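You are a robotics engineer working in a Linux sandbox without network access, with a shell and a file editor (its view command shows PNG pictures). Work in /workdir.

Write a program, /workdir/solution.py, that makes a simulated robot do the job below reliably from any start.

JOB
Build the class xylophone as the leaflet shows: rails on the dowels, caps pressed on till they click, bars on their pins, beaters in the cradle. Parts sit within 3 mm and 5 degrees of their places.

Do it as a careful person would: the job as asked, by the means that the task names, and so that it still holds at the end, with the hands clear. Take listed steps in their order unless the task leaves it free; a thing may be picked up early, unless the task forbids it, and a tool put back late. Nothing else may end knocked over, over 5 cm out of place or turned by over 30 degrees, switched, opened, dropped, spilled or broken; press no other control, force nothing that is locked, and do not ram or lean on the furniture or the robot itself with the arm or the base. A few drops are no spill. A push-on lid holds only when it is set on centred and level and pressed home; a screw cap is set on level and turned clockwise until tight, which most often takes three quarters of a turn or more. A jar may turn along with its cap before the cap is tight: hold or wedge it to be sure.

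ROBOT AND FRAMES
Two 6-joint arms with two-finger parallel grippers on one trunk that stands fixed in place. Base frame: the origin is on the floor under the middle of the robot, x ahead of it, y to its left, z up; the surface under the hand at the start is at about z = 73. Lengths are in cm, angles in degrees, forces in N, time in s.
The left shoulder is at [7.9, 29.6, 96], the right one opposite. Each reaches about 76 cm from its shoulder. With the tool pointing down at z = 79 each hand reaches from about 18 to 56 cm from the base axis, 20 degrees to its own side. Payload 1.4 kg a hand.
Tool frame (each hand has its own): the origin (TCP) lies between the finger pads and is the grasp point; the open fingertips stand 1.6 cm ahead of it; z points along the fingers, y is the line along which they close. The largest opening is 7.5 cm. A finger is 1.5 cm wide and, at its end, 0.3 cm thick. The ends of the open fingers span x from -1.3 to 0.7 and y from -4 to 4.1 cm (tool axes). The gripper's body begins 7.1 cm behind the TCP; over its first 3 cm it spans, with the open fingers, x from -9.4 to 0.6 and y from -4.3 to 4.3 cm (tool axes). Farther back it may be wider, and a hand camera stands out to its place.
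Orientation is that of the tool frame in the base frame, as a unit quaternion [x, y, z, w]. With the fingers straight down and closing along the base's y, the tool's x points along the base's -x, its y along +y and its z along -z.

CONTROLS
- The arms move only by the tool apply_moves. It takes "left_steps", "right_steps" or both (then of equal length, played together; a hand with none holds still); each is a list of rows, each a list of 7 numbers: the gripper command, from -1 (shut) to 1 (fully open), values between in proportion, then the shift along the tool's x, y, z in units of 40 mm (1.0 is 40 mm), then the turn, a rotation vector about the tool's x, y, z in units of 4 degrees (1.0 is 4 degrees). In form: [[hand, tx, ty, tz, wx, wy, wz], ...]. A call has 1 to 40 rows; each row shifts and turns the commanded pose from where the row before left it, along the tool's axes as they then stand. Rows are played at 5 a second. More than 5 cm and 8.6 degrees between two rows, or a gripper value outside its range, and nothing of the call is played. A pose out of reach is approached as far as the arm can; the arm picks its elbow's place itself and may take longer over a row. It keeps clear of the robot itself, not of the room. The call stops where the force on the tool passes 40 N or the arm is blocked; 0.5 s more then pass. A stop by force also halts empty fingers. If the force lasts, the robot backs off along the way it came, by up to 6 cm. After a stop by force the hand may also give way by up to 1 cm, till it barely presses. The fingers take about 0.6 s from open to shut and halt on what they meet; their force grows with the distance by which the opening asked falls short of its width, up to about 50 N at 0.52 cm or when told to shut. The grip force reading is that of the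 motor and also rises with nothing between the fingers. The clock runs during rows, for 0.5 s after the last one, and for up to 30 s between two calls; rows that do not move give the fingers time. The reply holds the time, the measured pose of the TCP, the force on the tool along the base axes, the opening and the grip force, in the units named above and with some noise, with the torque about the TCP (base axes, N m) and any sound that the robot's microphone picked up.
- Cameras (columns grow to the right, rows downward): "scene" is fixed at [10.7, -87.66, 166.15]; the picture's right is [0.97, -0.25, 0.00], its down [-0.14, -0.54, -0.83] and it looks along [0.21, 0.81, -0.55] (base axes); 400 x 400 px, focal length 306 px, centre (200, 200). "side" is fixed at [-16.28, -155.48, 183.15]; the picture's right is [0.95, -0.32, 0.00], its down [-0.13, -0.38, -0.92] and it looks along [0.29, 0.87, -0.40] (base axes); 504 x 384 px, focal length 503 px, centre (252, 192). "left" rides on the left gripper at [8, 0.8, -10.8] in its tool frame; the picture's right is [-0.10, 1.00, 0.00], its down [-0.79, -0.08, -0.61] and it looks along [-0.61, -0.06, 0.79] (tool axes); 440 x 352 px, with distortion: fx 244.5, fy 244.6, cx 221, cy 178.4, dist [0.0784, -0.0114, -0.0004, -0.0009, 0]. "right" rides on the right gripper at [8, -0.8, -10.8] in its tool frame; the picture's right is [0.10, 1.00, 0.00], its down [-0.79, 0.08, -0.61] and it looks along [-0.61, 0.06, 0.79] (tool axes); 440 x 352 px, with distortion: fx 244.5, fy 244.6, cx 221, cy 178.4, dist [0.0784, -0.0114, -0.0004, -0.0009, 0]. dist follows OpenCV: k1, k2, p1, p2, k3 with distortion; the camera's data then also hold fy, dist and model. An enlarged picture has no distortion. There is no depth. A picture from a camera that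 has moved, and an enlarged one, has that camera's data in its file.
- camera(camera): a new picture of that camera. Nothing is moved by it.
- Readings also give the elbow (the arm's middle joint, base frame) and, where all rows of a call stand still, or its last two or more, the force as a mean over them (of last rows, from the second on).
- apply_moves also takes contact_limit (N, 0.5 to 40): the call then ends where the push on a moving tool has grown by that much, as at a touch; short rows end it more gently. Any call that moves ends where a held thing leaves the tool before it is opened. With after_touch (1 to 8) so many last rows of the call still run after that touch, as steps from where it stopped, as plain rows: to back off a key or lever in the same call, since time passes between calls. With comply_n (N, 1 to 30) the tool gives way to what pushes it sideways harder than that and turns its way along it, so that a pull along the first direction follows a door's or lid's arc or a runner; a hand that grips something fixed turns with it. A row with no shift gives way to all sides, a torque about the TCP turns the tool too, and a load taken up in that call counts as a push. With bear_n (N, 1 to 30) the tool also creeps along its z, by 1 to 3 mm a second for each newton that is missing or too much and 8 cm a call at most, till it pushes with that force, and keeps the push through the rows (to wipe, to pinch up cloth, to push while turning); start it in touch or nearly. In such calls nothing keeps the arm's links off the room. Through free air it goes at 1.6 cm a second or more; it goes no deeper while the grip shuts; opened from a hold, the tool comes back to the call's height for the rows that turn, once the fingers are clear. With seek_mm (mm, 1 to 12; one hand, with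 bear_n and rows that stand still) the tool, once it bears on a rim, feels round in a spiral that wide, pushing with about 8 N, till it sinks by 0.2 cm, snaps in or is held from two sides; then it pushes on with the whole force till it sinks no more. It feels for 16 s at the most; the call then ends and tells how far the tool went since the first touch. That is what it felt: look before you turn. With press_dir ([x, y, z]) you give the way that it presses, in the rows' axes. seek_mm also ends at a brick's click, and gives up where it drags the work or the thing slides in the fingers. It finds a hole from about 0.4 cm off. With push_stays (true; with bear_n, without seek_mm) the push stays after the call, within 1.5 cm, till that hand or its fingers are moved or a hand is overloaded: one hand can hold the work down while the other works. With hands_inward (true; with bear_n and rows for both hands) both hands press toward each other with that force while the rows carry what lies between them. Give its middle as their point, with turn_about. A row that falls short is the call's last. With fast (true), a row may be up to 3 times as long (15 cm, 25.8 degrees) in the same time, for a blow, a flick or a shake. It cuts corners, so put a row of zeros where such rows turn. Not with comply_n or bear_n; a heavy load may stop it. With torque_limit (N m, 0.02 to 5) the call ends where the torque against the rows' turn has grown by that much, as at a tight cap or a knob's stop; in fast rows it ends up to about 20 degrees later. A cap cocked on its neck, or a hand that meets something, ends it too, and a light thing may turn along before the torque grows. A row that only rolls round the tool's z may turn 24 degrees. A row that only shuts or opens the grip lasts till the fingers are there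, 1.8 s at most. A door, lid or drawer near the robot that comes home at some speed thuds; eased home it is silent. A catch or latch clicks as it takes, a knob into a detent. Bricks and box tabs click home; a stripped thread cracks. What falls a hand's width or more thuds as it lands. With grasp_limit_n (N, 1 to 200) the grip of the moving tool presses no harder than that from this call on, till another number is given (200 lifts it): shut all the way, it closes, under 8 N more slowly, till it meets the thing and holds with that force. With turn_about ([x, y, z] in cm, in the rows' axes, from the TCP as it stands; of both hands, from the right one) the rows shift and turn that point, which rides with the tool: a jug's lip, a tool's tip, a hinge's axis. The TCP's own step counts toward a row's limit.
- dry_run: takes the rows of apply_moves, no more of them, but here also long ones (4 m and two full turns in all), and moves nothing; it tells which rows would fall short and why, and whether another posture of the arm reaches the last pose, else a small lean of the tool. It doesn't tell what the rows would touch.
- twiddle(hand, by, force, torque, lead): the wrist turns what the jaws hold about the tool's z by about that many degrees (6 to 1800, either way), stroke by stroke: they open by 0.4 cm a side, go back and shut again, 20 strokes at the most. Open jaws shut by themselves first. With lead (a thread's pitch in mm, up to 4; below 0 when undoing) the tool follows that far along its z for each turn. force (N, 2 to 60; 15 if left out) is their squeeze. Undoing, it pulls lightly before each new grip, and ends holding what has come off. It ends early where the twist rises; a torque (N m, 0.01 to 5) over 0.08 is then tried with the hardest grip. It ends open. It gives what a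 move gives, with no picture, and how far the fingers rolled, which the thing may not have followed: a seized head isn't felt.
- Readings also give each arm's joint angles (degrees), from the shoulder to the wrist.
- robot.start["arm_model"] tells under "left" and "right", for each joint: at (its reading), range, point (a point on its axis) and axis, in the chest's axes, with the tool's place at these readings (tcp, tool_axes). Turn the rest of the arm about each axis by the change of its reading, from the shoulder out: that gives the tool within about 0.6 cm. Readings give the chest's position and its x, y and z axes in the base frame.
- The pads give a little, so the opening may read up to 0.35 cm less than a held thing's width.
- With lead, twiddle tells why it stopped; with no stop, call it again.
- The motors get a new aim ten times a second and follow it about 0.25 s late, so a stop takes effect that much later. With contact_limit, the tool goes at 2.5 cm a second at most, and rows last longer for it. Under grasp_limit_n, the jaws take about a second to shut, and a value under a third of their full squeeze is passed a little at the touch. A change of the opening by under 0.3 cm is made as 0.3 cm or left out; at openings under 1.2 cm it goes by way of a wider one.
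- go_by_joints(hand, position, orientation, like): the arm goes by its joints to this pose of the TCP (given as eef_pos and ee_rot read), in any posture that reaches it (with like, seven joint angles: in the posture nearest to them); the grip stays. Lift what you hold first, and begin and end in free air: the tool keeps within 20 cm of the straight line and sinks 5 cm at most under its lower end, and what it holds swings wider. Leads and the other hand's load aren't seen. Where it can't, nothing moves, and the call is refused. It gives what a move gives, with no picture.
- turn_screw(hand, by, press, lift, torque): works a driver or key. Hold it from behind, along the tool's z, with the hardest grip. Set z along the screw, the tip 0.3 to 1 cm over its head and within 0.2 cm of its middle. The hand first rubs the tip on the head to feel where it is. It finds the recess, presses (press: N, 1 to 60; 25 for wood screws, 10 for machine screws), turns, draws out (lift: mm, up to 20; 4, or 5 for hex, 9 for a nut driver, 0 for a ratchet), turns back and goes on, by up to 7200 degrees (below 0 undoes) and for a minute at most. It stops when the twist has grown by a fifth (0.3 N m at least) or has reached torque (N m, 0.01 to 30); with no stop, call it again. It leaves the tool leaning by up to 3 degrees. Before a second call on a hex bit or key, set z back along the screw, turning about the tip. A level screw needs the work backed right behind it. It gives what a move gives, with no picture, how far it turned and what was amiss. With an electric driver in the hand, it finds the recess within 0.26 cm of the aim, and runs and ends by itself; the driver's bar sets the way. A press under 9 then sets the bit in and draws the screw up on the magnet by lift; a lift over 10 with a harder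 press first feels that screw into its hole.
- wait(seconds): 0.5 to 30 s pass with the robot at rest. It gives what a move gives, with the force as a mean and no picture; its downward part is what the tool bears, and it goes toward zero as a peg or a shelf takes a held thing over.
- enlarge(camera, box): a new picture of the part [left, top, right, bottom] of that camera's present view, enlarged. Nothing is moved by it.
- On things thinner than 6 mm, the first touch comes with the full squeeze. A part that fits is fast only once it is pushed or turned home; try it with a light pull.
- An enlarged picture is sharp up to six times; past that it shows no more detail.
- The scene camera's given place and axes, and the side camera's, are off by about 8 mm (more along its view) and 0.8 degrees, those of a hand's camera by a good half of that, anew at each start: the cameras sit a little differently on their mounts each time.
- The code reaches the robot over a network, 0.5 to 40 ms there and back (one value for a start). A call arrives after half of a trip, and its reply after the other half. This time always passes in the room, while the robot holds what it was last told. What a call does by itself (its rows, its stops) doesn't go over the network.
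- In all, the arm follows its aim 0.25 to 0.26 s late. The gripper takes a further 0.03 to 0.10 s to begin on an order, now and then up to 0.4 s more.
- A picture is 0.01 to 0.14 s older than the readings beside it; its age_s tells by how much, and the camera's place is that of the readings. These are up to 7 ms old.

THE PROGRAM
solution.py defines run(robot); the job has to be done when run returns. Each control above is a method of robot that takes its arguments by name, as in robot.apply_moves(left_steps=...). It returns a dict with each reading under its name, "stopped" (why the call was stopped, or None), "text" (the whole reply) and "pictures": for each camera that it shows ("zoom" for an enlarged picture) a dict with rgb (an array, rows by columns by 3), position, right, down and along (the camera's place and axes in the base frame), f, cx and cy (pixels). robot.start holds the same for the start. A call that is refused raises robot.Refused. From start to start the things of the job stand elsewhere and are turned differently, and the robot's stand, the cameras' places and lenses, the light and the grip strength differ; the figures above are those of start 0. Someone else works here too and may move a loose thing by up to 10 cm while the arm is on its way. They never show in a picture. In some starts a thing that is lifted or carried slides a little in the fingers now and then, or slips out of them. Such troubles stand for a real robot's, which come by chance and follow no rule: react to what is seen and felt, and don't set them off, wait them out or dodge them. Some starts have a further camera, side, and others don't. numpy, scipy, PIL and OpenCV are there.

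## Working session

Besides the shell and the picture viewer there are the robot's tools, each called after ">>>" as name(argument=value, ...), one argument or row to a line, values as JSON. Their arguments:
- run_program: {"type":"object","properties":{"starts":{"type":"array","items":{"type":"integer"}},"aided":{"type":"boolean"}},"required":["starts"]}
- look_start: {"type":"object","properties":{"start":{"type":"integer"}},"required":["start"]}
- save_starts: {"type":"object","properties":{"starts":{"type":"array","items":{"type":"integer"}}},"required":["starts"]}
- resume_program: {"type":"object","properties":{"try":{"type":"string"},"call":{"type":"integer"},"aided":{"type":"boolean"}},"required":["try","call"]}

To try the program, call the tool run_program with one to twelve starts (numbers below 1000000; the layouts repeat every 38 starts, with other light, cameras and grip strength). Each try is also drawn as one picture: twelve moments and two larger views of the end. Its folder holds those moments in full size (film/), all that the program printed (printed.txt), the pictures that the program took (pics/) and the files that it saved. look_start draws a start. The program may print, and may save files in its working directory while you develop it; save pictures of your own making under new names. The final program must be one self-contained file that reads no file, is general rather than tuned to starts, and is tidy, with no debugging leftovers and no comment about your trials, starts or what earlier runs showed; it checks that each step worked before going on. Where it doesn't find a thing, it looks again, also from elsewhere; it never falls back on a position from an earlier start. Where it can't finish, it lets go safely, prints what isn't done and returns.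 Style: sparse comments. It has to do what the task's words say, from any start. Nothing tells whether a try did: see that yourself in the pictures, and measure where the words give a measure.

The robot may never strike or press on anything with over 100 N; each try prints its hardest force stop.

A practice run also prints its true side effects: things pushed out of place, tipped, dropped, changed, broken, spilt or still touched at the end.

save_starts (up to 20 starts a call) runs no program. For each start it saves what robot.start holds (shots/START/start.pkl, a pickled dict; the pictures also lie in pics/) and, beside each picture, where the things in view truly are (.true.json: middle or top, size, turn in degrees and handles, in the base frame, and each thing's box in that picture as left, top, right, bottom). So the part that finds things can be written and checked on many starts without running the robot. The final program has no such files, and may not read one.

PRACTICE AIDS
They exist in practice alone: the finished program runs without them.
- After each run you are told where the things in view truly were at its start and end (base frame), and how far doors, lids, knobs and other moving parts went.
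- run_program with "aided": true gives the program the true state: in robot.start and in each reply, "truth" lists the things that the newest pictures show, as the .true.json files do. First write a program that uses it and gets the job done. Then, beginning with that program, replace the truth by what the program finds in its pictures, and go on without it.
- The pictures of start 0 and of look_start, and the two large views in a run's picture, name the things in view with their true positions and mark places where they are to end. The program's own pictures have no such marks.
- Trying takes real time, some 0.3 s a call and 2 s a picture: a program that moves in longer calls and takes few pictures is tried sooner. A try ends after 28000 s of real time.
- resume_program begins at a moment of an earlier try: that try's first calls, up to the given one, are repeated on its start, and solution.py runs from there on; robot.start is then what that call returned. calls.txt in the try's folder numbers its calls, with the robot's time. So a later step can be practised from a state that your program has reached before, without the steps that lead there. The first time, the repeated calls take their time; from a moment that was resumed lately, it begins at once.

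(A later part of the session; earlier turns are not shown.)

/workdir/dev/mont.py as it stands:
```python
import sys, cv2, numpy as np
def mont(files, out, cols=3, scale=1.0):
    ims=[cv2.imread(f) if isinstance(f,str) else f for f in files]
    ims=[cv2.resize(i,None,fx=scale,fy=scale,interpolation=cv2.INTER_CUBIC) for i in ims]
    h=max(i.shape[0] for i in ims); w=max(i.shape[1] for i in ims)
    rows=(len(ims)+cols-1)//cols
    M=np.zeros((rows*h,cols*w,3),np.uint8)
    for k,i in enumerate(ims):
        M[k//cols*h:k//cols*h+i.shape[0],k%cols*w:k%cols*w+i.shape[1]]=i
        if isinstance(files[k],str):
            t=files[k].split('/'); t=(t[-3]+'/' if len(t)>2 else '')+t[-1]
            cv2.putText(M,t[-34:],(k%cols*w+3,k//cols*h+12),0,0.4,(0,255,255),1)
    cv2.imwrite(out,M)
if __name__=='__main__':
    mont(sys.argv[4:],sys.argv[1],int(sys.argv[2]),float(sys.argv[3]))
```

```bash
cd /workdir; cat src/d_arm.py src/e_kit.py
```

```text
# ---------------------------------------------------------------- an arm

class Trouble(Exception):
    """A step didn't go as planned."""


class Calibration:
    """What separates an arm's readings from its true pose, learnt from its pictures by a Kalman filter."""

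    OFFSET, SAG, BASE, HAND, LOCAL, PLAY = slice(0, 6), slice(6, 10), slice(10, 16), slice(16, 22), slice(22, 28), 28
    BACKLASH, CENTRE, ROUGHNESS = 0.18 * DEG, pose((40, 0, 78)), spread(0.05, 0.12)

    def __init__(self, side):
        self.side, self.x = side, np.zeros(29)
        self.x[self.SAG] = np.array([0.03, 0.08, 0.33, 0.2]) * DEG
        self.P = block_diag(spread(2.5 * DEG, 2.5), np.diag(np.array([0.1, 0.15, 0.3, 0.3]) * DEG) ** 2,
                            spread((2, 2, 0.8), (1, 1, 2)), spread(0.12, 0.5), self.ROUGHNESS, self.BACKLASH ** 2)

    def base(self, x):
        return nudged(self.CENTRE, x[self.BASE]) @ inv(self.CENTRE)

    def tool(self, q, x=None):
        x = self.x if x is None else x
        link = q + x[self.OFFSET]
        link[1:5] += x[self.SAG] * gravity(link)
        link[0] += x[self.PLAY]
        return nudged(self.base(x) @ fk(self.side, link) @ nudged(np.eye(4), x[self.HAND]), x[self.LOCAL])

    def joints(self, T):
        """The readings at which the tool is truly at T (or a stack of poses), the swing's play left out."""
        x, T = self.x, T.copy()
        T[..., :3, 3] -= x[self.LOCAL][:3]
        T[..., :3, :3] = rot(-x[self.LOCAL][3:]) @ T[..., :3, :3]
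        link = ik(self.side, inv(self.base(x)) @ T @ inv(nudged(np.eye(4), x[self.HAND])))
        link[..., 1:5] -= x[self.SAG] * gravity(link)
        return link - x[self.OFFSET]

    def slope(self, q):
        T = self.tool(q)
        return np.array([diff(self.tool(q, self.x + d), T) for d in 1e-4 * np.eye(29)]).T / 1e-4

    def doubt(self, q):
        H = self.slope(q)
        return H @ self.P @ H.T

    def follow(self, before, after):
        """A move takes up the swing's play, and leaves behind what was learnt about that one spot."""
        step, keep, fresh = after - before, np.ones(29), np.zeros((29, 29))
        way = np.linalg.norm(step)
        keep[self.LOCAL] = near = np.exp(-way / 0.3)
        fresh[self.LOCAL, self.LOCAL] = (1 - near ** 2) * self.ROUGHNESS
        keep[self.PLAY] = loose = np.exp(-way / 0.05 - abs(step[0]) / self.BACKLASH)
        fresh[self.PLAY, self.PLAY] = (1 - loose ** 2) * (0.5 * self.BACKLASH) ** 2
        self.x[self.LOCAL] *= near
        self.x[self.PLAY] = np.clip(self.x[self.PLAY] - step[0], -self.BACKLASH, self.BACKLASH)
        self.P = self.P * np.outer(keep, keep) + fresh

    def learn(self, q, T, info):
        """Takes in that the tool was seen at T."""
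        info = np.linalg.solve(np.eye(6) + info @ spread(0.02, 0.05), info)
        start = self.x.copy()
        for _ in range(2):
            H = self.slope(q)
            gain = self.P @ H.T @ np.linalg.solve(np.eye(6) + info @ H @ self.P @ H.T, info)
            self.x = start + gain @ (diff(T, self.tool(q)) + H @ (self.x - start))
        self.P = self.P - gain @ H @ self.P
        self.P = (self.P + self.P.T) / 2


class Arm:
    """Moves one tool to true poses, against the sag, friction and play of its joints."""

    STIFFNESS = np.array([8000, 8000, 8000, 2000, 2000, 2000])
    JERK = np.array([0.1, 0.25, 0.2, 0.25, 0.1, 0.1]) * DEG
    SUBSETS = np.array(list(itertools.product((0, 1), repeat=6)))

    def __init__(self, robot, hand):
        self.robot, self.hand, self.side = robot, hand, 1 if hand == "left" else -1
        self.cal, self.q, self.holds, self.grip = Calibration(self.side), None, None, None
        self.note(robot.start)
        self.aim, self.opening, self.sense = self.q.copy(), self.gap, np.ones(6)
        self.lags = np.array([[-0.3, -0.62, -0.7, -0.35, -0.3, -0.3], [0.3, 0.7, 0.35, 0.5, 0.3, 0.3]]) * DEG
        self.lens = robot.start["pictures"][hand]
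        self.mount = self.eye = inv(fk(self.side, self.q)) @ Picture(self.lens).read

    @property
    def T(self):
        return self.cal.tool(self.q)

    def track(self, read):
        q = ik(self.side, read)
        if self.q is not None:
            self.cal.follow(self.q, q)
        self.q = q

    def note(self, reply):
        own = {key.split("_", 1)[1]: value for key, value in reply.items() if key.startswith(self.hand + "_")}
        self.track(pose(own["eef_pos"], Rotation.from_quat(own["ee_rot"]).as_matrix()))
        self.gap, self.force = own["finger_gap"], np.array(own.get("mean force", own["ft_force"]))
        self.clicked = "click" in reply["text"]

    def slack(self, T):
        return slack(self.side, self.cal.joints(T))

    def photo(self, point=None, zoom=1.0):
        """A picture from the hand's camera, enlarged about a point."""
        size = np.array(self.lens["rgb"].shape[1::-1], float)
        middle = half = size / 2
        if point is not None:
            half, seen = half / zoom, apply(inv(self.T @ self.eye), point)
            middle = self.lens["f"] * seen[:2] / max(seen[2], 1) + (self.lens["cx"], self.lens["cy"])
            middle = np.clip(middle, half, size - half)
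        box = np.r_[middle - half, middle + half].tolist()
        pic = Picture(self.robot.enlarge(camera=self.hand, box=box)["pictures"]["zoom"])
        self.track(pic.read @ inv(self.mount))
        return pic

    def play(self, aims, rest=0):
        """Sends joint aims as rows."""
        aims = list(aims) + [aims[-1]] * rest
        hand = float(np.clip(self.opening / 3.75 - 1, -1, 1))
        while aims:
            rows = []
            while aims and len(rows) < 40:
                D = inv(fk(self.side, self.aim)) @ fk(self.side, aims[0])
                parts = int(max(np.linalg.norm(D[:3, 3]) / 4.5, np.linalg.norm(rotvec(D)) / (8 * DEG))) + 1
                aim = aims.pop(0) if parts == 1 else self.aim + (aims[0] - self.aim) / parts
                D, self.aim = inv(fk(self.side, self.aim)) @ fk(self.side, aim), aim
                rows.append([hand, *(D[:3, 3] / 4).tolist(), *(rotvec(D) / DEG / 4).tolist()])
            reply = self.robot.apply_moves(**{self.hand + "_steps": rows})
            self.note(reply)
            short = [key for key in reply if "out of reach" in key]
            if reply["stopped"] or short:
                self.resume()
                raise Trouble(reply["stopped"] or f"the {self.hand} hand fell short at {reply[short[0]]}")

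    def resume(self):
        """After a stop the command is unknown: sets it anew, where the tool is."""
        T = fk(self.side, self.q)
        self.aim = self.q.copy()
        try:
            self.note(self.robot.go_by_joints(hand=self.hand, position=T[:3, 3].tolist(),
                                              orientation=Rotation.from_matrix(T[:3, :3]).as_quat().tolist()))
        except self.robot.Refused:
            pass

    def fingers(self, opening):
        self.opening = opening
        self.play([self.aim], 1)

    def lag(self, sense):
        return np.where(sense > 0, self.lags[1], self.lags[0])

    def run(self, path):
        """Follows true poses, one a row, with each joint's aim ahead by its friction."""
        aims, last = [], self.q
        for q in self.cal.joints(np.array(path)):
            self.sense = np.where(np.abs(q - last) > 0.05 * DEG, np.sign(q - last), self.sense)
            last = q
            aims.append(q + self.lag(self.sense) + np.eye(6)[0] * self.sense[0] * self.cal.BACKLASH)
        self.play(aims, 1)

    def line(self, goal, pace=1.5):
        self.run(straight(self.T, goal, pace) or [goal])

    def rise(self, height):
        self.line(shifted(self.T, Z * height), 0.7)

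    def step(self, goal, free=True):
        """One short move. Joints that would have to start by a hair jump instead, so others stand in for them."""
        weight = 1 / np.array([0.03, 0.03, 0.15, 0.35 * DEG, 0.35 * DEG, 0.15 * DEG])
        J, d = weight[:, None] * jacobian(self.side, self.q), weight * diff(goal, self.T)
        moves = np.linalg.pinv(J * self.SUBSETS[:, None], 1e-6) @ d * self.SUBSETS
        smooth = moves * self.sense > 0.2 * DEG
        noise = np.where(smooth, 0.07 * DEG, self.JERK) * np.linalg.norm(J, axis=0) * self.SUBSETS
        best = np.argmin(((moves @ J.T - d) ** 2 + noise ** 2).sum(1))
        move, active, before = moves[best], self.SUBSETS[best] > 0, self.q
        self.sense = np.where(active, np.sign(move), self.sense)
        move[0] += active[0] * (self.sense[0] * self.cal.BACKLASH + self.cal.x[self.cal.PLAY])
        resting = self.lags.mean(0) + 0.3 * (self.lag(self.sense) - self.lags.mean(0))
        self.play([before + move + np.where(active, self.lag(self.sense), resting)])
        miss = before + move - self.q
        if free and self.T[2, 3] - goal[2, 3] < 0.2:
            for j in np.flatnonzero(active):
                self.lags[int(self.sense[j] > 0), j] += 0.4 * np.clip(miss[j], -0.3 * DEG, 0.3 * DEG)

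    def lower(self, goal, pace=0.4, free=True):
        """Goes down to goal in short steps; tells whether nothing was in the way."""
        height = self.T[2, 3] - goal[2, 3]
        stuck = 0
        for above in np.linspace(height, 0, int(max(height, 0) / pace + 0.7) + 1)[1:] if height > 0.3 * pace else [0]:
            before = self.T[2, 3]
            self.step(shifted(goal, Z * above), free)
            stuck = stuck + 1 if before - self.T[2, 3] < 0.25 * pace else 0
            if stuck > 1:
                break
        return self.T[2, 3] - goal[2, 3] < 0.22

    def bear(self, force, spot=None):
        """Aims so far beyond where the tool is (or the spot) that the joints' springs give this force."""
        q = self.q if spot is None else self.cal.joints(spot) - np.eye(6)[0] * self.cal.x[self.cal.PLAY]
        torque = force @ jacobian(self.side, q)[:3]
        aim = q + self.lags.mean(0) + torque / self.STIFFNESS
        self.play([self.aim + (aim - self.aim) * (i + 1) / 3 for i in range(3)], 2)


# ---------------------------------------------------------------- the parts and where they are

TABLE = 73.0
PITCHES = np.arange(-50, 51, 5) * DEG
PAD = 1.25


def spins(axis, degrees):
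    return np.array([pose(R=rot(axis * a * DEG)) for a in degrees])


class Part:
    """A loose part: T is its pose (None while unknown), and place is where it has been fitted.

    pinches lists where the fingers may close on it (middle, axis, cost), and depth how far past they reach.
    guide is the height over its place at which it meets its pins or dowels; keys are the points that meet them.
    """

    def __init__(self, kind):
        self.kind, self.T, self.place, self.rest = kind, None, None, np.eye(4)
        self.turns, self.rolls = spins(Z, (0, 180)), None
        if kind == "rail":
            self.shape, self.keys = rail_shape(), np.outer((1, -1), X * RAIL_HOLE)
            self.pinches = [(np.array([i * PIN_PITCH, 0, 2.3]), X, 0.3 * abs(i)) for i in (0, 1, -1)]
            self.width, self.depth, self.guide = PIN_PITCH + 0.38, 0.6, DOWEL_TOP - WALL_TOP
        elif kind == "cap":
            self.shape, self.keys = cap_shape(), np.zeros((1, 3))
            self.turns, self.rolls = spins(Z, range(0, 360, 15)), Z
            self.pinches = [(Z * 0.85, T[:3, 1], 0) for T in self.turns[:12]]
            self.width, self.depth, self.guide = 1.56, 0.55, DOWEL_TOP - WALL_TOP - RAIL_TOP
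        elif kind == "beater":
            self.shape, self.keys = beater_shape(), np.outer((1, -1), X * 7.5)
            self.turns, self.rolls = spins(X, (0, 10, -10, 20, -20)), X
            self.pinches = [(X * x, Y, 0.03 * abs(x - 2)) for x in (2, -1, -4)]
            self.width, self.depth, self.guide = 1.1, 0.62, 1.0
            self.rest = pose(Z * 0.87, rot(-Y * 1.9 * DEG))
        else:
            index = BARS.index(kind)
            self.shape, self.keys = bar_shape(index), np.outer((1, -1), X * 0.553 * bar_length(index) / 2)
            self.pinches = [(np.array([x, 0, 0.55]), Y, 0.25 * abs(x)) for x in (0, 2, -2)]
            self.width, self.depth, self.guide = 2.48, 0.25, PIN_TOP - FELT_TOP
        self.name = kind + " bar" if kind in BARS else kind
        points = np.vstack([s.edges[:, 0] for s in self.shape])
        self.cloud = points[np.unique(np.rint(points / 0.5), axis=0, return_index=True)[1]]

    def upright(self, T=None):
        return self.kind == "beater" or (self.T if T is None else T)[2, 2] > 0.7

    def grips(self, T):
        """Tool poses, in its own axes, that pinch it when it lies at T, and what speaks against each."""
        grips, costs, up = [], [], T[2, :3]
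        for (middle, axis, cost), sign in itertools.product(self.pinches, (1, -1)):
            if abs(axis @ up) < 0.3:
                y = sign * axis
                down = unit((up @ y) * y - up)
                for pitch in PITCHES:
                    z = rot(-y * pitch) @ down
                    pad = middle - down * (0.35 * np.cos(pitch) + 0.6 * abs(np.sin(pitch)) - self.depth)
                    grips.append(pose(pad - PAD * z, np.c_[np.cross(y, z), y, z]))
                    costs.append(cost + 2 * abs(axis @ up))
        return np.array(grips).reshape(-1, 4, 4), np.array(costs)


def hand_cloud(gap):
    """Points on the fingers, the gripper's body and its camera, in the tool's axes."""
    points = []
    for back in np.r_[0:3:0.3, 3:9:0.7]:
        far, thick = -0.65 - 0.75 * back, max(0.3 + 0.18 * back, 0.46 * back - 0.5)
        for share in np.linspace(0, 1, 5 + int(1.5 * back)):
            x = 0.6 + share * (far - 0.6)
            points += [(x, side * (gap / 2 + y), 1.6 - back) for side in (1, -1) for y in (0, thick * (1 - 0.7 * share))]
    body = itertools.product(np.linspace(-9.4, 1, 8), np.linspace(-5, 5, 7), (-7, -11, -16))
    camera = np.array([p for p in itertools.product((-2.4, -0.8, 0.8, 2.4), (-3, -1.5, 0, 1.5, 3), (0.3, -2.6))])
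    return np.vstack([points, list(body), camera @ rot(-Y * 38 * DEG).T + (8, 0, -10.8)])


def clearance(points, scene, enough=3.0):
    """About how far the points stay from the scene's solids."""
    for solids, T in scene:
        local = apply(inv(T), points)
        low, high = local.min(0), local.max(0)
        for s in solids:
            if (s.low < high + enough).all() and (s.high > low - enough).all():
                near = local[((local > s.low - enough) & (local < s.high + enough)).all(1)]
                if len(near):
                    enough = min(enough, (near @ s.planes[:, :3].T + s.planes[:, 3]).max(1).min())
    return enough


class Kit:
    """The box on its board (T), and the parts."""

    def __init__(self):
        self.T, self.box, self.board = None, box_shape(), board_shape()
        self.parts = [Part(kind) for kind in ("rail",) * 2 + ("cap",) * 4 + BARS + ("beater",) * 2]
        leaflet = [(x + lean * z, y, z) for x, lean in ((14.5, 0.36), (40, 0)) for y in (-23, 23) for z in (-1.2, 32)]
        self.around = [block((-60, 60), (-90, 90), (-5, -BOARD_THICKNESS), "table"), Solid(leaflet, "table")]

    def steps(self):
        """The leaflet's steps, in order: the kind of part and its place in the box's axes."""
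        for a, b in (DOWELS[:2], DOWELS[2:]):
            yield "rail", flat((a[0] + b[0]) / 2, 0, WALL_TOP, np.arctan2(a[1] - b[1], a[0] - b[0]))
        for x, y in DOWELS:
            yield "cap", flat(x, y, WALL_TOP + RAIL_TOP)
        for i, colour in enumerate(BARS):
            yield colour, flat(MIDDLE, (3.5 - i) * BAR_PITCH, WALL_TOP + FELT_TOP)
        for x in NOTCHES:
            yield "beater", flat(x, 0, CRADLE_AXIS, -90 * DEG)

    def fixed(self, but=None):
        fitted = [(p.shape, p.T) for p in self.parts if p.place is not None and p is not but]
        return [(self.box + self.board, self.T)] + fitted

    def loose(self, *but):
        return [(p.shape, p.T) for p in self.parts if p.T is not None and p.place is None and p not in but]

    def obstacles(self, but=None):
        return self.fixed(but) + self.loose(but) + [(self.around, self.T)]

    def spots(self, rest):
        """Poses on the board's bare parts at which a thing that rests like this could be set down."""
        grid = [(x, y) for x in np.arange(-17, 8, 3) for y in np.arange(-33, 34, 3) if x < -13 or abs(y) > 19]
        return self.T @ np.array([flat(x, y, 0, yaw) for x, y in grid for yaw in np.arange(-180, 180, 30) * DEG]) @ rest

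    def room(self, part, T):
        """Whether the part fits on the board at T, clear of its edges and of everything else."""
        points = apply(T, part.cloud)
        x, y, z = apply(inv(self.T), points).T
        edge = 0.8 if part.kind == "rail" else 2.0
        if x.min() < -20.8 + edge or x.max() > 12.2 - edge or np.abs(y).max() > 38 - edge:
            return False
        points[:, 2] = self.T[2, 3] + 0.6
        return clearance(points, [(self.box, self.T)] + self.loose(part)) > 1.2
```

```bash
cd /workdir; cat src/f_plan.py src/g_eyes.py src/h_job.py; cat dev/dbg.py dev/x3.py dev/fake.py dev/build.py
```

```text
# ---------------------------------------------------------------- choosing arms, grips and ways

Move = namedtuple("Move", "cost arm grip opening target")
HOVER = 4.5


def effort(arm, T):
    """How awkward these tool poses are for the arm, with the lift above them; infinite out of reach."""
    above = T.copy()
    above[..., 2, 3] += HOVER
    slack = np.minimum(arm.slack(T), arm.slack(above))
    lean = np.arccos(np.clip(-T[..., 2, 2], -1, 1))
    cost = (lean / (33 * DEG)) ** 3 + 1.5 * np.clip(1 - slack / (15 * DEG), 0, 1) ** 2 + 0.6 * np.abs(T[..., 2, 0] + 0.2)
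    return np.where((slack > 1.5 * DEG) & (lean < 52 * DEG), cost, np.inf)


def fits(kit, part, T, opening):
    """Whether the hand, opened that far, can come straight down to T."""
    points, scene = apply(T, hand_cloud(opening)), kit.obstacles(part)
    tips = points[:, 2] < T[2, 3] + 1.5
    return (clearance(points[~tips], scene, 0.6) >= 0.6
            and clearance(np.vstack([points[tips] + Z * h for h in (0, 1, 2, 3)]), scene, 0.1) >= 0.1)


def best_move(kit, arms, part, T, targets, shunned=()):
    """The easiest way to take the part from T to one of the targets in one grip, or None."""
    grips, costs = part.grips(T)
    if not len(grips):
        return None
    table = np.array([costs + effort(arm, T @ grips) + effort(arm, targets[:, None] @ grips) for arm in arms])
    for arm, grip in shunned:
        table[arms.index(arm)] += 0.5 * np.exp(-((grips - grip) ** 2).sum((1, 2)) / 0.1)
    openings = {}
    for k in np.argsort(table, None)[:min(np.isfinite(table).sum(), 400)]:
        a, t, g = np.unravel_index(k, table.shape)
        if g not in openings:
            widths = (part.width + spare for spare in (1.5, 1.0, 0.6) if part.kind != "rail" or spare < 1.2)
            openings[g] = next((w for w in widths if fits(kit, part, T @ grips[g], w + 0.15)), None)
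        if openings[g] and fits(kit, part, targets[t] @ grips[g], part.width):
            return Move(table[a, t, g], arms[a], grips[g], openings[g], targets[t])
    return None


def reach_costs(arms, part, T, spots, others):
    """For each spot, the least effort of one grip (as for a part lying at T) that serves it and one of the others."""
    grips, costs = part.grips(T)
    best = np.full(len(spots), np.inf)
    for arm in arms:
        fixed = costs + effort(arm, others[:, None] @ grips).min(0, initial=np.inf)
        useful = np.argsort(fixed)[:min(np.isfinite(fixed).sum(), 80)]
        best = np.minimum(best, (fixed[useful] + effort(arm, spots[:, None] @ grips[useful])).min(1, initial=np.inf))
    return best


def plan(kit, arms, part, targets, shunned=()):
    """The next move that brings the part to one of the targets: at once, or by way of a spot on the board."""
    best = best_move(kit, arms, part, part.T, targets, shunned)
    if best and best.cost < 4.5:
        return best
    spots = kit.spots(part.rest)
    ranks = reach_costs(arms, part, part.T, spots, part.T[None]) + reach_costs(arms, part, spots[0], spots, targets)
    ranks += 0.01 * np.linalg.norm(spots[:, :3, 3] - part.T[:3, 3], axis=1)
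    for k in np.argsort(ranks)[:np.isfinite(ranks).sum()]:
        if best and ranks[k] + 2 >= best.cost:
            break
        if kit.room(part, spots[k]):
            first = best_move(kit, arms, part, part.T, spots[k][None], shunned)
            second = first and best_move(kit, arms, part, spots[k], targets)
            if second and (not best or first.cost + second.cost + 2 < best.cost):
                return first._replace(cost=first.cost + second.cost + 2)
    return best


def route(kit, arm, goal):
    """Tool poses from here to the goal: up, across as low as is safe, and down."""
    start, part = arm.T, arm.holds
    cloud, scene = hand_cloud(max(arm.gap, arm.opening))[::3], kit.obstacles(part)
    if part:
        cloud = np.vstack([cloud, apply(inv(arm.grip), part.cloud)])
    least = min(arm.slack(start), arm.slack(goal), 1 * DEG) - 0.5 * DEG
    for height in np.arange(min(start[2, 3], goal[2, 3]), 104, 1.5):
        a, b = (shifted(T, Z * max(height - T[2, 3], 0)) for T in (start, goal))
        qa, qb = arm.cal.joints(np.array([a, b]))
        pace = 0.6 if part else 1
        rows = max(np.linalg.norm(b[:3, 3] - a[:3, 3]) / 3.5, np.abs(qb - qa).max() / (6.5 * DEG)) / pace
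        shares = np.linspace(0, 1, int(rows) + 2)[:, None]
        arc = np.array([arm.cal.tool(q) for q in qa + shares * (qb - qa)])
        chord = a[:3, 3] + shares * (b[:3, 3] - a[:3, 3])
        for bulge in ((0, 0, 0), (1, 1, 0), (1, 1, 1)):
            across = arc.copy()
            across[:, :3, 3] = chord + bulge * (arc[:, :3, 3] - chord)
            if arm.slack(across).min() > least:
                points = np.vstack([apply(T, cloud) for T in across])
                if points[:, 2].min() > kit.T[2, 3] + 3.6 and clearance(points, scene, 1.3) >= 1.3:
                    return straight(start, a) + list(across) + straight(b, goal)
    raise Trouble("no free way for the arm")


# ---------------------------------------------------------------- looking

class Eyes:
    """Keeps the arms' calibrations and the parts' poses up to date from the hands' cameras."""

    def __init__(self, kit):
        self.kit = kit

    def hand(self, arm, T, held=True):
        scene = [(hand_shade(round(arm.gap, 1)), T)]
        return scene + [(arm.holds.shape, T @ inv(arm.grip))] if held and arm.holds else scene

    def find_camera(self, arm):
        """Finds how the camera sits on the hand, from the open fingertips in its picture."""
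        gap, here = round(arm.gap, 1), np.eye(4)
        pic = arm.photo(apply(arm.T, Z * 0.5), 2.4)
        match = Match([pic], arm.mount, [(fingertips(gap), here)], [], arm.mount[:3, 3], spread(0.45, 0.4),
                      [(hand_shade(gap, False), here)])
        return match.share, inv(match.moved(here)) @ arm.mount

    def find_arm(self, arm, pics):
        """Finds where the tool truly is, from the box, the board and the fitted parts in its pictures."""
        for extra in (spread(0.08, 0.2), spread(0.6, 2)):
            T, cov = arm.T, 2 * arm.cal.doubt(arm.q) + extra
            for _ in range(3):
                match = Match(pics, T @ arm.eye, self.kit.fixed(), self.hand(arm, T), T[:3, 3], cov,
                              self.kit.loose(arm.holds))
                T, cov = inv(match.moved(np.eye(4))) @ T, spread(0.3, 1)
                if np.linalg.norm(match.shift * (1, 1, 1, 20, 20, 20)) < 0.6:
                    break
            if match.share > 0.5 and match.count > 30:
                arm.cal.learn(arm.q, T, match.info)
                return True
        return False

    def look(self, arm, point=None, zoom=2.5):
        pics = [arm.photo()] + ([] if point is None else [arm.photo(point, zoom)])
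        self.find_arm(arm, pics)
        return pics

    def match(self, arm, pics, part, T, cov):
        """The part's pose near T that suits the pictures best, and the share of its outline seen there."""
        others = self.kit.fixed(part) + self.kit.loose(part, arm.holds) + self.hand(arm, arm.T, part is not arm.holds)
        match = Match(pics, arm.T @ arm.eye, [(part.shape, T)], others, apply(T, part.pinches[0][0]), cov)
        if part.rolls is not None:
            axis = T[:3, :3] @ part.rolls
            match.shift[3:] -= (match.shift[3:] @ axis) * axis
        return match.moved(T), match.share * (match.count >= 10)

    def either(self, arm, pics, part, T, likely, possible):
        """Matches with the likely spread, and with the wider one if that leaves doubt."""
        found, share = self.match(arm, pics, part, T, likely)
        if share < 0.8:
            other, _ = self.match(arm, pics, part, T, possible)
            other, better = self.match(arm, pics, part, other, 0.2 * possible)
            if better > share + 0.1:
                return other, better
        return found, share

    def see_lying(self, arm, part, zoom=2.5):
        """Looks at a part where it is thought to lie; tells whether it is there."""
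        pics = self.look(arm, part.T[:3, 3], zoom)
        T, share = self.either(arm, pics, part, part.T, spread((0.3, 0.3, 0.08), (0.5, 0.5, 3)), spread((1, 1, 0.4), 6))
        if share > 0.55:
            part.T = T
        return share > 0.55

    def see_held(self, arm):
        """Looks at how the part sits between the fingers; tells whether it is there."""
        part = arm.holds
        pics = self.look(arm, apply(arm.T, Z * PAD))
        axes = block_diag(arm.T[:3, :3], arm.T[:3, :3])
        likely, possible = spread((0.08, 0.06, 0.08), (0.7, 1.2, 0.7)), spread((0.6, 0.1, 0.6), (2, 12, 2))
        T, share = self.either(arm, pics, part, arm.T @ inv(arm.grip), axes @ likely @ axes.T, axes @ possible @ axes.T)
        if share > 0.5:
            arm.grip = inv(T) @ arm.T
        return share > 0.5


# ---------------------------------------------------------------- the job

class Job:
    def __init__(self, robot):
        self.kit = Kit()
        self.eyes = Eyes(self.kit)
        self.arms = [Arm(robot, "left"), Arm(robot, "right")]

    def park(self, arm):
        home = tool((26, 47 * arm.side, 95), 40 * DEG * arm.side, 10 * DEG)
        if np.linalg.norm(arm.T[:3, 3] - home[:3, 3]) > 5:
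            arm.run(route(self.kit, arm, home))

    def travel(self, arm, goal):
        self.park(self.arms[arm is self.arms[0]])
        arm.run(route(self.kit, arm, goal))

    def pick(self, part, move):
        arm, before = move.arm, part.T
        arm.fingers(move.opening)
        self.travel(arm, shifted(part.T @ move.grip, Z * HOVER))
        if not self.eyes.see_lying(arm, part):
            raise Trouble(f"the {part.name} isn't where it was")
        if np.linalg.norm(diff(part.T, before) * (1, 1, 1, 10, 10, 10)) > 1.5:
            raise Trouble(f"the {part.name} has moved")
        arm.line(shifted(part.T @ move.grip, Z * 1.6), 0.7)
        if not arm.lower(part.T @ move.grip):
            raise Trouble(f"the fingers don't get down around the {part.name}")
        if not self.eyes.see_lying(arm, part):
            raise Trouble(f"the {part.name} isn't between the fingers")
        grip = inv(part.T) @ arm.T
        middle = move.grip[:3, 3] + PAD * move.grip[:3, 2]
        grip = grip @ pose(Y * apply(inv(grip), middle)[1])
        arm.fingers(0)
        if not part.width - 0.45 < arm.gap < part.width + 0.2:
            raise Trouble(f"the fingers didn't close on the {part.name}")
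        arm.holds, arm.grip = part, grip
        arm.rise(2.5)

    def lower_onto(self, arm, target, guide):
        """Lets the held part down over its pins or dowels; tells whether it went on."""
        def goal(height=0.0):
            return shifted(target @ arm.grip, Z * height)

        def height():
            return arm.T[2, 3] - goal()[2, 3]

        for above in (guide + 2, guide + 0.5):
            if not self.eyes.see_held(arm):
                raise Trouble(f"the {arm.holds.name} isn't seen between the fingers")
            arm.lower(goal(max(above - 1.5, guide - 0.5)), free=above > guide + 1)
        for radius, angle in [(0, 0)] * 2 + [(r, a) for r in (0.12, 0.22) for a in np.arange(6) * 60 * DEG]:
            if height() < guide - 0.3:
                break
            arm.step(shifted(goal(height() - 0.5), radius * rot(Z * angle) @ X), False)
        else:
            return False
        arm.lower(goal(), free=False)
        return True

    def press(self, arm, target):
        for force in (5, 10, 15, 20, 25, 30):
            arm.bear(-Z * force)
            if arm.clicked:
                break
        arm.bear(-Z * 0)

    def put(self, arm, target, final):
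        part = arm.holds
        guide = part.guide if final else 0
        self.travel(arm, shifted(target @ arm.grip, Z * (guide + (2 if final else HOVER))))
        if final:
            for _ in range(3):
                if self.lower_onto(arm, target, guide):
                    break
                arm.rise(2)
            else:
                raise Trouble(f"the {part.name} doesn't go on")
            if part.kind == "cap":
                self.press(arm, target)
        else:
            self.eyes.see_held(arm)
            arm.line(shifted(target @ arm.grip, Z * 1.2), 0.7)
            arm.lower(shifted(target @ arm.grip, -Z * 0.1), free=False)
        part.T = target
        arm.fingers(part.width + 0.4)
        arm.holds = None
        arm.rise(3.5)
        if self.eyes.see_lying(arm, part) and final:
            part.place = target

    def fit(self, kind, place):
        parts = [p for p in self.kit.parts if p.kind == kind and p.place is None]
        targets = self.kit.T @ place @ parts[0].turns
        for _ in range(4):
            moves = [(plan(self.kit, self.arms, p, targets), p) for p in parts if p.T is not None]
            move, part = min((m for m in moves if m[0]), key=lambda m: m[0].cost)
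            self.pick(part, move)
            self.put(move.arm, move.target, any(np.allclose(move.target, T) for T in targets))
            if part.place is not None:
                return True
        return False
import pickle,time,traceback,os
np.set_printoptions(precision=2,suppress=True,linewidth=200)
LOG=open('log.txt','w');STATE=dict(t=0,n=0,calls=0,truth={},last=[]);SAVE=[]
def log(*a):
    print('[%d %.0f]'%(STATE['calls'],STATE['t']),*a,file=LOG,flush=True)
class Spy:
    def __init__(s,r): s.r=r;s.start=r.start;s.Refused=r.Refused;s.take(r.start)
    def take(s,r):
        STATE['t']=r.get('time',STATE['t'])
        if r.get('truth'): STATE['last']=r['truth']
        odd={k:v for k,v in r.items() if not k.startswith(('left_','right_','chest','time','text','pictures','truth','arm_model')) and 'times; it has' not in k and 'joints allow' not in k and 'head pan' not in k and not(k=='stopped' and v is None)}
        if odd: log('   REPLY',odd)
    def __getattr__(s,n):
        f=getattr(s.r,n)
        def g(**k):
            STATE['calls']+=1;r=f(**k);s.take(r);return r
        return g
def d6(d): return '%s %s'%(d[:3],d[3:]/DEG)
def overlay(pic,C,group,others,im=None,col=(0,255,0)):
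    im=np.ascontiguousarray(pic.rgb[:,:,::-1]).copy() if im is None else im
    V=inv(C);P,n,st=outline(pic,[(a,V@T) for a,T in group],[(a,V@T) for a,T in others],5)
    for (u,v),k in zip(pic.project(P),st.any(1)): cv2.circle(im,(int(u*8+.5),int(v*8+.5)),4,col if k else (255,255,0),-1,cv2.LINE_AA,3)
    return im
def tr(part,T):
    """truth minus estimate of the part's middle"""
    lo=np.min([s.low for s in part.shape],0);hi=np.max([s.high for s in part.shape],0);c=apply(T,(lo+hi)/2)
    ts=[t for t in STATE['last'] if part.kind in t['name'].split()]
    if not ts: return ''
    t=min(ts,key=lambda t:np.linalg.norm(np.array(t['centre'])-c))
    return 'truth-est %s yaw %.0f/%.1f tilt %s'%(np.array(t['centre'])-c,t['yaw'],yaw_of(T)/DEG,t['tilt'])
def wrapm(cls,name):
    def deco(f):
        old=getattr(cls,name)
        setattr(cls,name,lambda s,*a,**k:f(old,s,*a,**k))
    return deco
_Match=Match
class Match(_Match):
    def __init__(s,*a):
        _Match.__init__(s,*a);STATE['match']=s
@wrapm(Eyes,'find_arm')
def _(old,s,arm,pics):
    T=arm.T;ok=old(s,arm,pics);m=STATE['match']
    log('  reg',arm.hand[0],'OK' if ok else 'FAIL','%.2f/%d'%(m.share,m.count),d6(diff(arm.T,T)),'sd',np.sqrt(np.diag(arm.cal.doubt(arm.q)))[:3]);STATE['pics']=pics
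    if not ok: shot(s,arm,pics,None,None,'regfail')
    return ok
def shot(s,arm,pics,part,T,tag):
    ims=[]
    for p in pics:
        im=overlay(p,arm.T@arm.eye,s.kit.fixed(part),s.hand(arm,arm.T)+s.kit.loose(arm.holds))
        if part: im=overlay(p,arm.T@arm.eye,[(part.shape,T)],s.kit.fixed(part)+s.kit.loose(part,arm.holds)+s.hand(arm,arm.T,False),im,(255,0,255))
        ims.append(im)
    im=np.hstack(ims);n='%04d_%s'%(STATE['calls'],tag);cv2.putText(im,n,(4,345),0,.5,(0,255,255),1);cv2.imwrite('v'+n+'.jpg',im)
@wrapm(Eyes,'either')
def _(old,s,arm,pics,part,T,*a):
    F,sh=old(s,arm,pics,part,T,*a);tag='held' if arm.holds is part else 'lying'
    log('  see',tag,part.kind,'%.2f/%d'%(sh,STATE['match'].count),d6(diff(F,T)),'box',apply(inv(s.kit.T),F[:3,3]),tr(part,F));shot(s,arm,pics,part,F,tag+'_'+part.kind)
    return F,sh
@wrapm(Arm,'step')
def _(old,s,goal,*a):
    old(s,goal,*a);log('     step z %.2f'%s.T[2,3],d6(diff(s.T,goal)),'F',s.force)
@wrapm(Arm,'bear')
def _(old,s,f,*a):
    old(s,f,*a);log('     bear',f,s.T[:3,3],'F',s.force,'gap',s.gap,'CLICK' if s.clicked else '')
@wrapm(Arm,'fingers')
def _(old,s,o):
    old(s,o);log('  fingers %.2f -> %.2f'%(o,s.gap))
@wrapm(Job,'pick')
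def _(old,s,part,m):
    T=part.T@m.grip;log('PICK',part.kind,m.arm.hand,'at',part.T[:3,3],'pitch %.0f yaw %.0f cost %.1f open %.1f'%(np.arcsin(-T[2,0])/DEG,np.arctan2(-T[0,1],T[1,1])/DEG,m.cost,m.opening),'to',m.target[:3,3]);return old(s,part,m)
@wrapm(Job,'put')
def _(old,s,arm,T,*a):
    log('PUT',arm.holds.kind,apply(inv(s.kit.T),T[:3,3]),*a);return old(s,arm,T,*a)
def adopt(kit,Ts):
    for t in Ts:
        n,c,yaw=t['name'],t['centre'],t['yaw']*DEG
        kind=n.split()[0] if n.endswith('bar') else n.split()[-1]
        if any(p.kind==kind and p.T is not None and np.linalg.norm(p.T[:2,3]-c[:2])<1.5 for p in kit.parts): continue
        p=next((p for p in kit.parts if p.kind==kind and p.T is None),None)
        if p is None: continue
        z=74.2 if t['foot_top_z'][0]>73.6 else 73.
        p.T=flat(c[0]-.85,c[1],c[2]) if kind=='beater' else flat(c[0],c[1],z,yaw+(kind in BARS)*90*DEG)
def run(robot):
    job=Job(Spy(robot));kit=job.kit;Ts=robot.start['truth'];t0=time.time()
    b=[t for t in Ts if 'beater' in t['name']]
    kit.T=flat(round((b[0]['centre'][0]-.95-3.9)/5)*5+3.9,round(np.mean([t['centre'][1] for t in b])),74.2);adopt(kit,Ts)
    try:
        for a in job.arms:
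            job.travel(a,tool([30,kit.T[1,3]+30*a.side,95],0,5*DEG));sh,a.eye=job.eyes.find_camera(a);log('eye',sh,a.eye[:3,3]);job.eyes.look(a);adopt(kit,STATE['last'])
            job.travel(a,tool([32,kit.T[1,3]+10*a.side,92],0,5*DEG));job.eyes.look(a);adopt(kit,STATE['last'])
        for kind,place in kit.steps():
            ok=job.fit(kind,place);print(kind,ok,'t=%.0f'%STATE['t'],'real %.0f'%(time.time()-t0))
    except Exception: traceback.print_exc(limit=-3)
from load import *
import time
from truth import truth
def kit_from(G,Ts):
    globals().update({k:v for k,v in G.items() if not k.startswith('__')})
    kit=Kit();b=[t for t in Ts if 'beater' in t['name']]
    kit.T=flat(round((b[0]['centre'][0]-.95-3.9)/5)*5+3.9,round(np.mean([t['centre'][1] for t in b])),74.2)
    for t in Ts:
        n,c,yaw=t['name'],t['centre'],t['yaw']*DEG
        kind=n.split()[0] if n.endswith('bar') else n.split()[-1]
        p=next((p for p in kit.parts if p.kind==kind and p.T is None),None)
        if p is None: continue
        z=74.2 if t['foot_top_z'][0]>73.6 else 73.
        p.T=flat(c[0]-.85,c[1],c[2]) if kind=='beater' else flat(c[0],c[1],z,yaw+(kind in BARS)*90*DEG)
    return kit
class Rob:
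    def __init__(s,k): s.start=pickle.load(open(f'/workdir/shots/{k}/start.pkl','rb'))
if __name__=='__main__':
  load(globals(),'f')
  for k in map(int,sys.argv[1:]):
    kit=kit_from(globals(),truth(k));r=Rob(k);arms=[Arm(r,h) for h in('left','right')];t0=time.time();out=[]
    for kind,place in kit.steps():
        ps=[p for p in kit.parts if p.kind==kind and p.place is None and p.T is not None]
        if not ps: out.append(kind+'?');continue
        tg=kit.T@place@ps[0].turns
        for it in range(4):
            ms=[(plan(kit,arms,p,tg),p) for p in ps];ms=[m for m in ms if m[0]]
            if not ms: out.append(kind+' FAIL');ps[0].T=tg[0];ps[0].place=place;break
            m,p=min(ms,key=lambda m:m[0].cost);T=m.target@m.grip
            a=m.arm
            try:
                a.q=a.cal.joints(tool([27,46*a.side,96]));route(kit,a,shifted(p.T@m.grip,Z*HOVER))
                a.q=a.cal.joints(shifted(p.T@m.grip,Z*HOVER));a.holds=p;a.grip=m.grip;a.gap=a.opening=p.width
                route(kit,a,shifted(T,Z*(p.guide+2)));e=''
            except Trouble: e='NOWAY'
            a.holds=None
            out.append('%s:%s%d/%.1f%s'%(kind[:3],m.arm.hand[0],np.arcsin(-T[2,0])/DEG,m.cost,e));p.T=m.target
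            if np.abs(tg-m.target).max((1,2)).min()<1e-6: p.place=place;break
            out[-1]+='>'
    print(k,kit.T[:2,3],'%.0fs'%(time.time()-t0),' '.join(out))
import sys,glob
src=''.join(open(f).read() for f in sorted(glob.glob('/workdir/src/*.py')))
for t in sys.argv[1:]: src+='\n\n'+open('/workdir/dev/%s.py'%t).read()
compile(src,'solution.py','exec')
open('/workdir/solution.py','w').write(src);print(len(src.splitlines()),'lines')
```

```bash
cd /workdir; cat dev/load.py dev/truth.py; cat > dev/t25.py <<'E'
import faulthandler;faulthandler.dump_traceback_later(25,exit=True)
import cProfile,pstats,sys,runpy
sys.argv=['fake.py','6']
sys.path.insert(0,'/workdir/dev')
runpy.run_path('/workdir/dev/fake.py',run_name='__main__')
E
timeout 40 python3 dev/t25.py
```

```text
from util import *
import glob
def source(upto='z'):
    return ''.join(open(f).read() for f in sorted(glob.glob('/workdir/src/*.py')) if f.split('/')[-1][0]<=upto)
def load(g,upto='z'):
    open('/workdir/tmp/all_%s.py'%upto,'w').write(source(upto))
    n=g['__name__'];exec(compile(source(upto),'/workdir/tmp/all_%s.py'%upto,'exec'),g)
import json
def truth(s):
    T={}
    for c in ['scene','right','left','side']:
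        try: d=json.load(open(f'/workdir/shots/{s}/pics/000_{c}.true.json'))
        except: continue
        for t in d['things']:
            T[(t['name'],tuple(t.get('centre',t.get('top',[]))))]=t
    return list(T.values())
if __name__=='__main__':
  import pickle
  for s in range(38):
    T=truth(s)
    d=pickle.load(open(f'/workdir/shots/{s}/start.pkl','rb'))
    print('==',s,list(d['pictures']),d['left_eef_pos'],d['right_eef_pos'],d['chest position'])
    for key in ['board','box','rail','bar','beater','cap']:
        print('  ',key,' '.join((t['name'][:3] if key=='bar' else '')+'(%.1f %.1f %.1f|%d%s)'%(*t['centre'],t['yaw'],'' if t['tilt']==0 else ' T%d'%t['tilt']) for t in T if t['name'].endswith(key)))
    o=[t for t in T if not any(t['name'].endswith(k) for k in ['board','box','rail','bar','beater','cap'])]
    if o: print('   other',o)
6 [43.9  4. ] 9s rail FAIL rai:l4/0.3 cap:l10/0.1 cap:r10/0.1 cap:l5/0.2 cap? red:r10/2.2> red:l10/0.1 ora:l10/0.1 yel:r29/2.1 gre:l10/0.1 tea:r14/0.8 blu:l14/0.3 pur:r10/0.1 pin:l25/1.6 bea:l10/0.1 bea:r11/2.2> bea:r11/0.1
```

```bash
cd /workdir; timeout 60 python3 dev/truth.py | grep -A7 -E "^== (6|9|10) " | cut -c1-330; python3 dev/mont.py tmp/m.png 2 2 shots/6/pics/000_scene.png shots/9/pics/000_scene.png
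```

```text
== 6 ['scene', 'right', 'left', 'side'] [32.81, 21.89, 99.58] [26.93, -3.86, 96.52] [0.0, -0.01, 96.0]
   board (39.6 4.0 74.8|-90)
   box 
   rail (25.3 4.0 75.7|-90) (29.3 4.0 75.7|-90)
   bar red(46.7 -21.6 74.7|-90) ora(46.7 34.5 74.7|-90) yel(46.7 -31.4 74.7|-90) gre(46.7 24.7 74.7|-90) tea(46.7 -16.7 74.7|-90) blu(46.7 39.4 74.7|-90) pur(46.7 -26.5 74.7|-90) pin(46.7 29.6 74.7|-90)
   beater (44.9 44.2 76.1|91 T90) (44.8 -36.2 76.1|91 T90)
   cap (29.7 26.1 75.0|5) (23.4 -16.3 75.0|7) (33.6 -30.4 75.0|11)
== 7 ['scene', 'right', 'left', 'side'] [27.05, 45.15, 101.61] [33.93, -19.4, 96.44] [-0.0, 0.01, 95.99]
--
== 9 ['scene', 'right', 'left', 'side'] [30.89, 13.14, 96.44] [34.91, -18.65, 96.45] [0.0, 0.0, 96.0]
   board 
   box 
   rail (30.3 -6.0 75.7|-90) (34.3 -6.0 75.7|-90)
   bar red(51.7 -31.6 74.7|-90) ora(51.7 24.5 74.7|-90) yel(51.7 -41.4 74.7|-90) gre(51.7 14.7 74.7|-90) tea(51.7 -26.7 74.7|-90) blu(51.7 29.4 74.7|-90) pur(51.7 -36.5 74.7|-90) pin(51.7 19.6 74.7|-90)
   beater (49.9 34.2 76.1|91 T90) (49.8 -46.2 76.1|91 T90)
   cap (41.6 29.9 75.0|-52) (42.4 20.0 75.0|-72) (40.4 -34.6 75.0|-43) (35.0 -41.8 75.0|180)
== 10 ['scene', 'right', 'left', 'side'] [34.82, 19.1, 96.45] [30.9, -12.36, 99.95] [-0.0, -0.02, 95.97]
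   board (34.6 -1.0 74.8|-90)
   box (38.9 -1.0 77.3|-90)
   rail (20.3 -1.0 75.7|-90) (24.3 -1.0 75.7|-90)
   bar red(41.7 -26.6 74.7|-90) ora(41.7 29.5 74.7|-90) yel(41.7 -36.4 74.7|-90) gre(41.7 19.7 74.7|-90) tea(41.7 -21.7 74.7|-90) blu(41.7 34.4 74.7|-90) pur(41.7 -31.5 74.7|-90) pin(41.7 24.6 74.7|-90)
   beater (39.9 39.2 76.1|91 T90) (39.8 -41.2 76.1|91 T90)
   cap (30.3 33.5 75.0|170) (31.0 -36.8 75.0|-164)
== 11 ['scene', 'right', 'left', 'side'] [30.95, 12.3, 96.45] [30.22, -13.99, 96.45] [-0.03, -0.01, 96.01]
```

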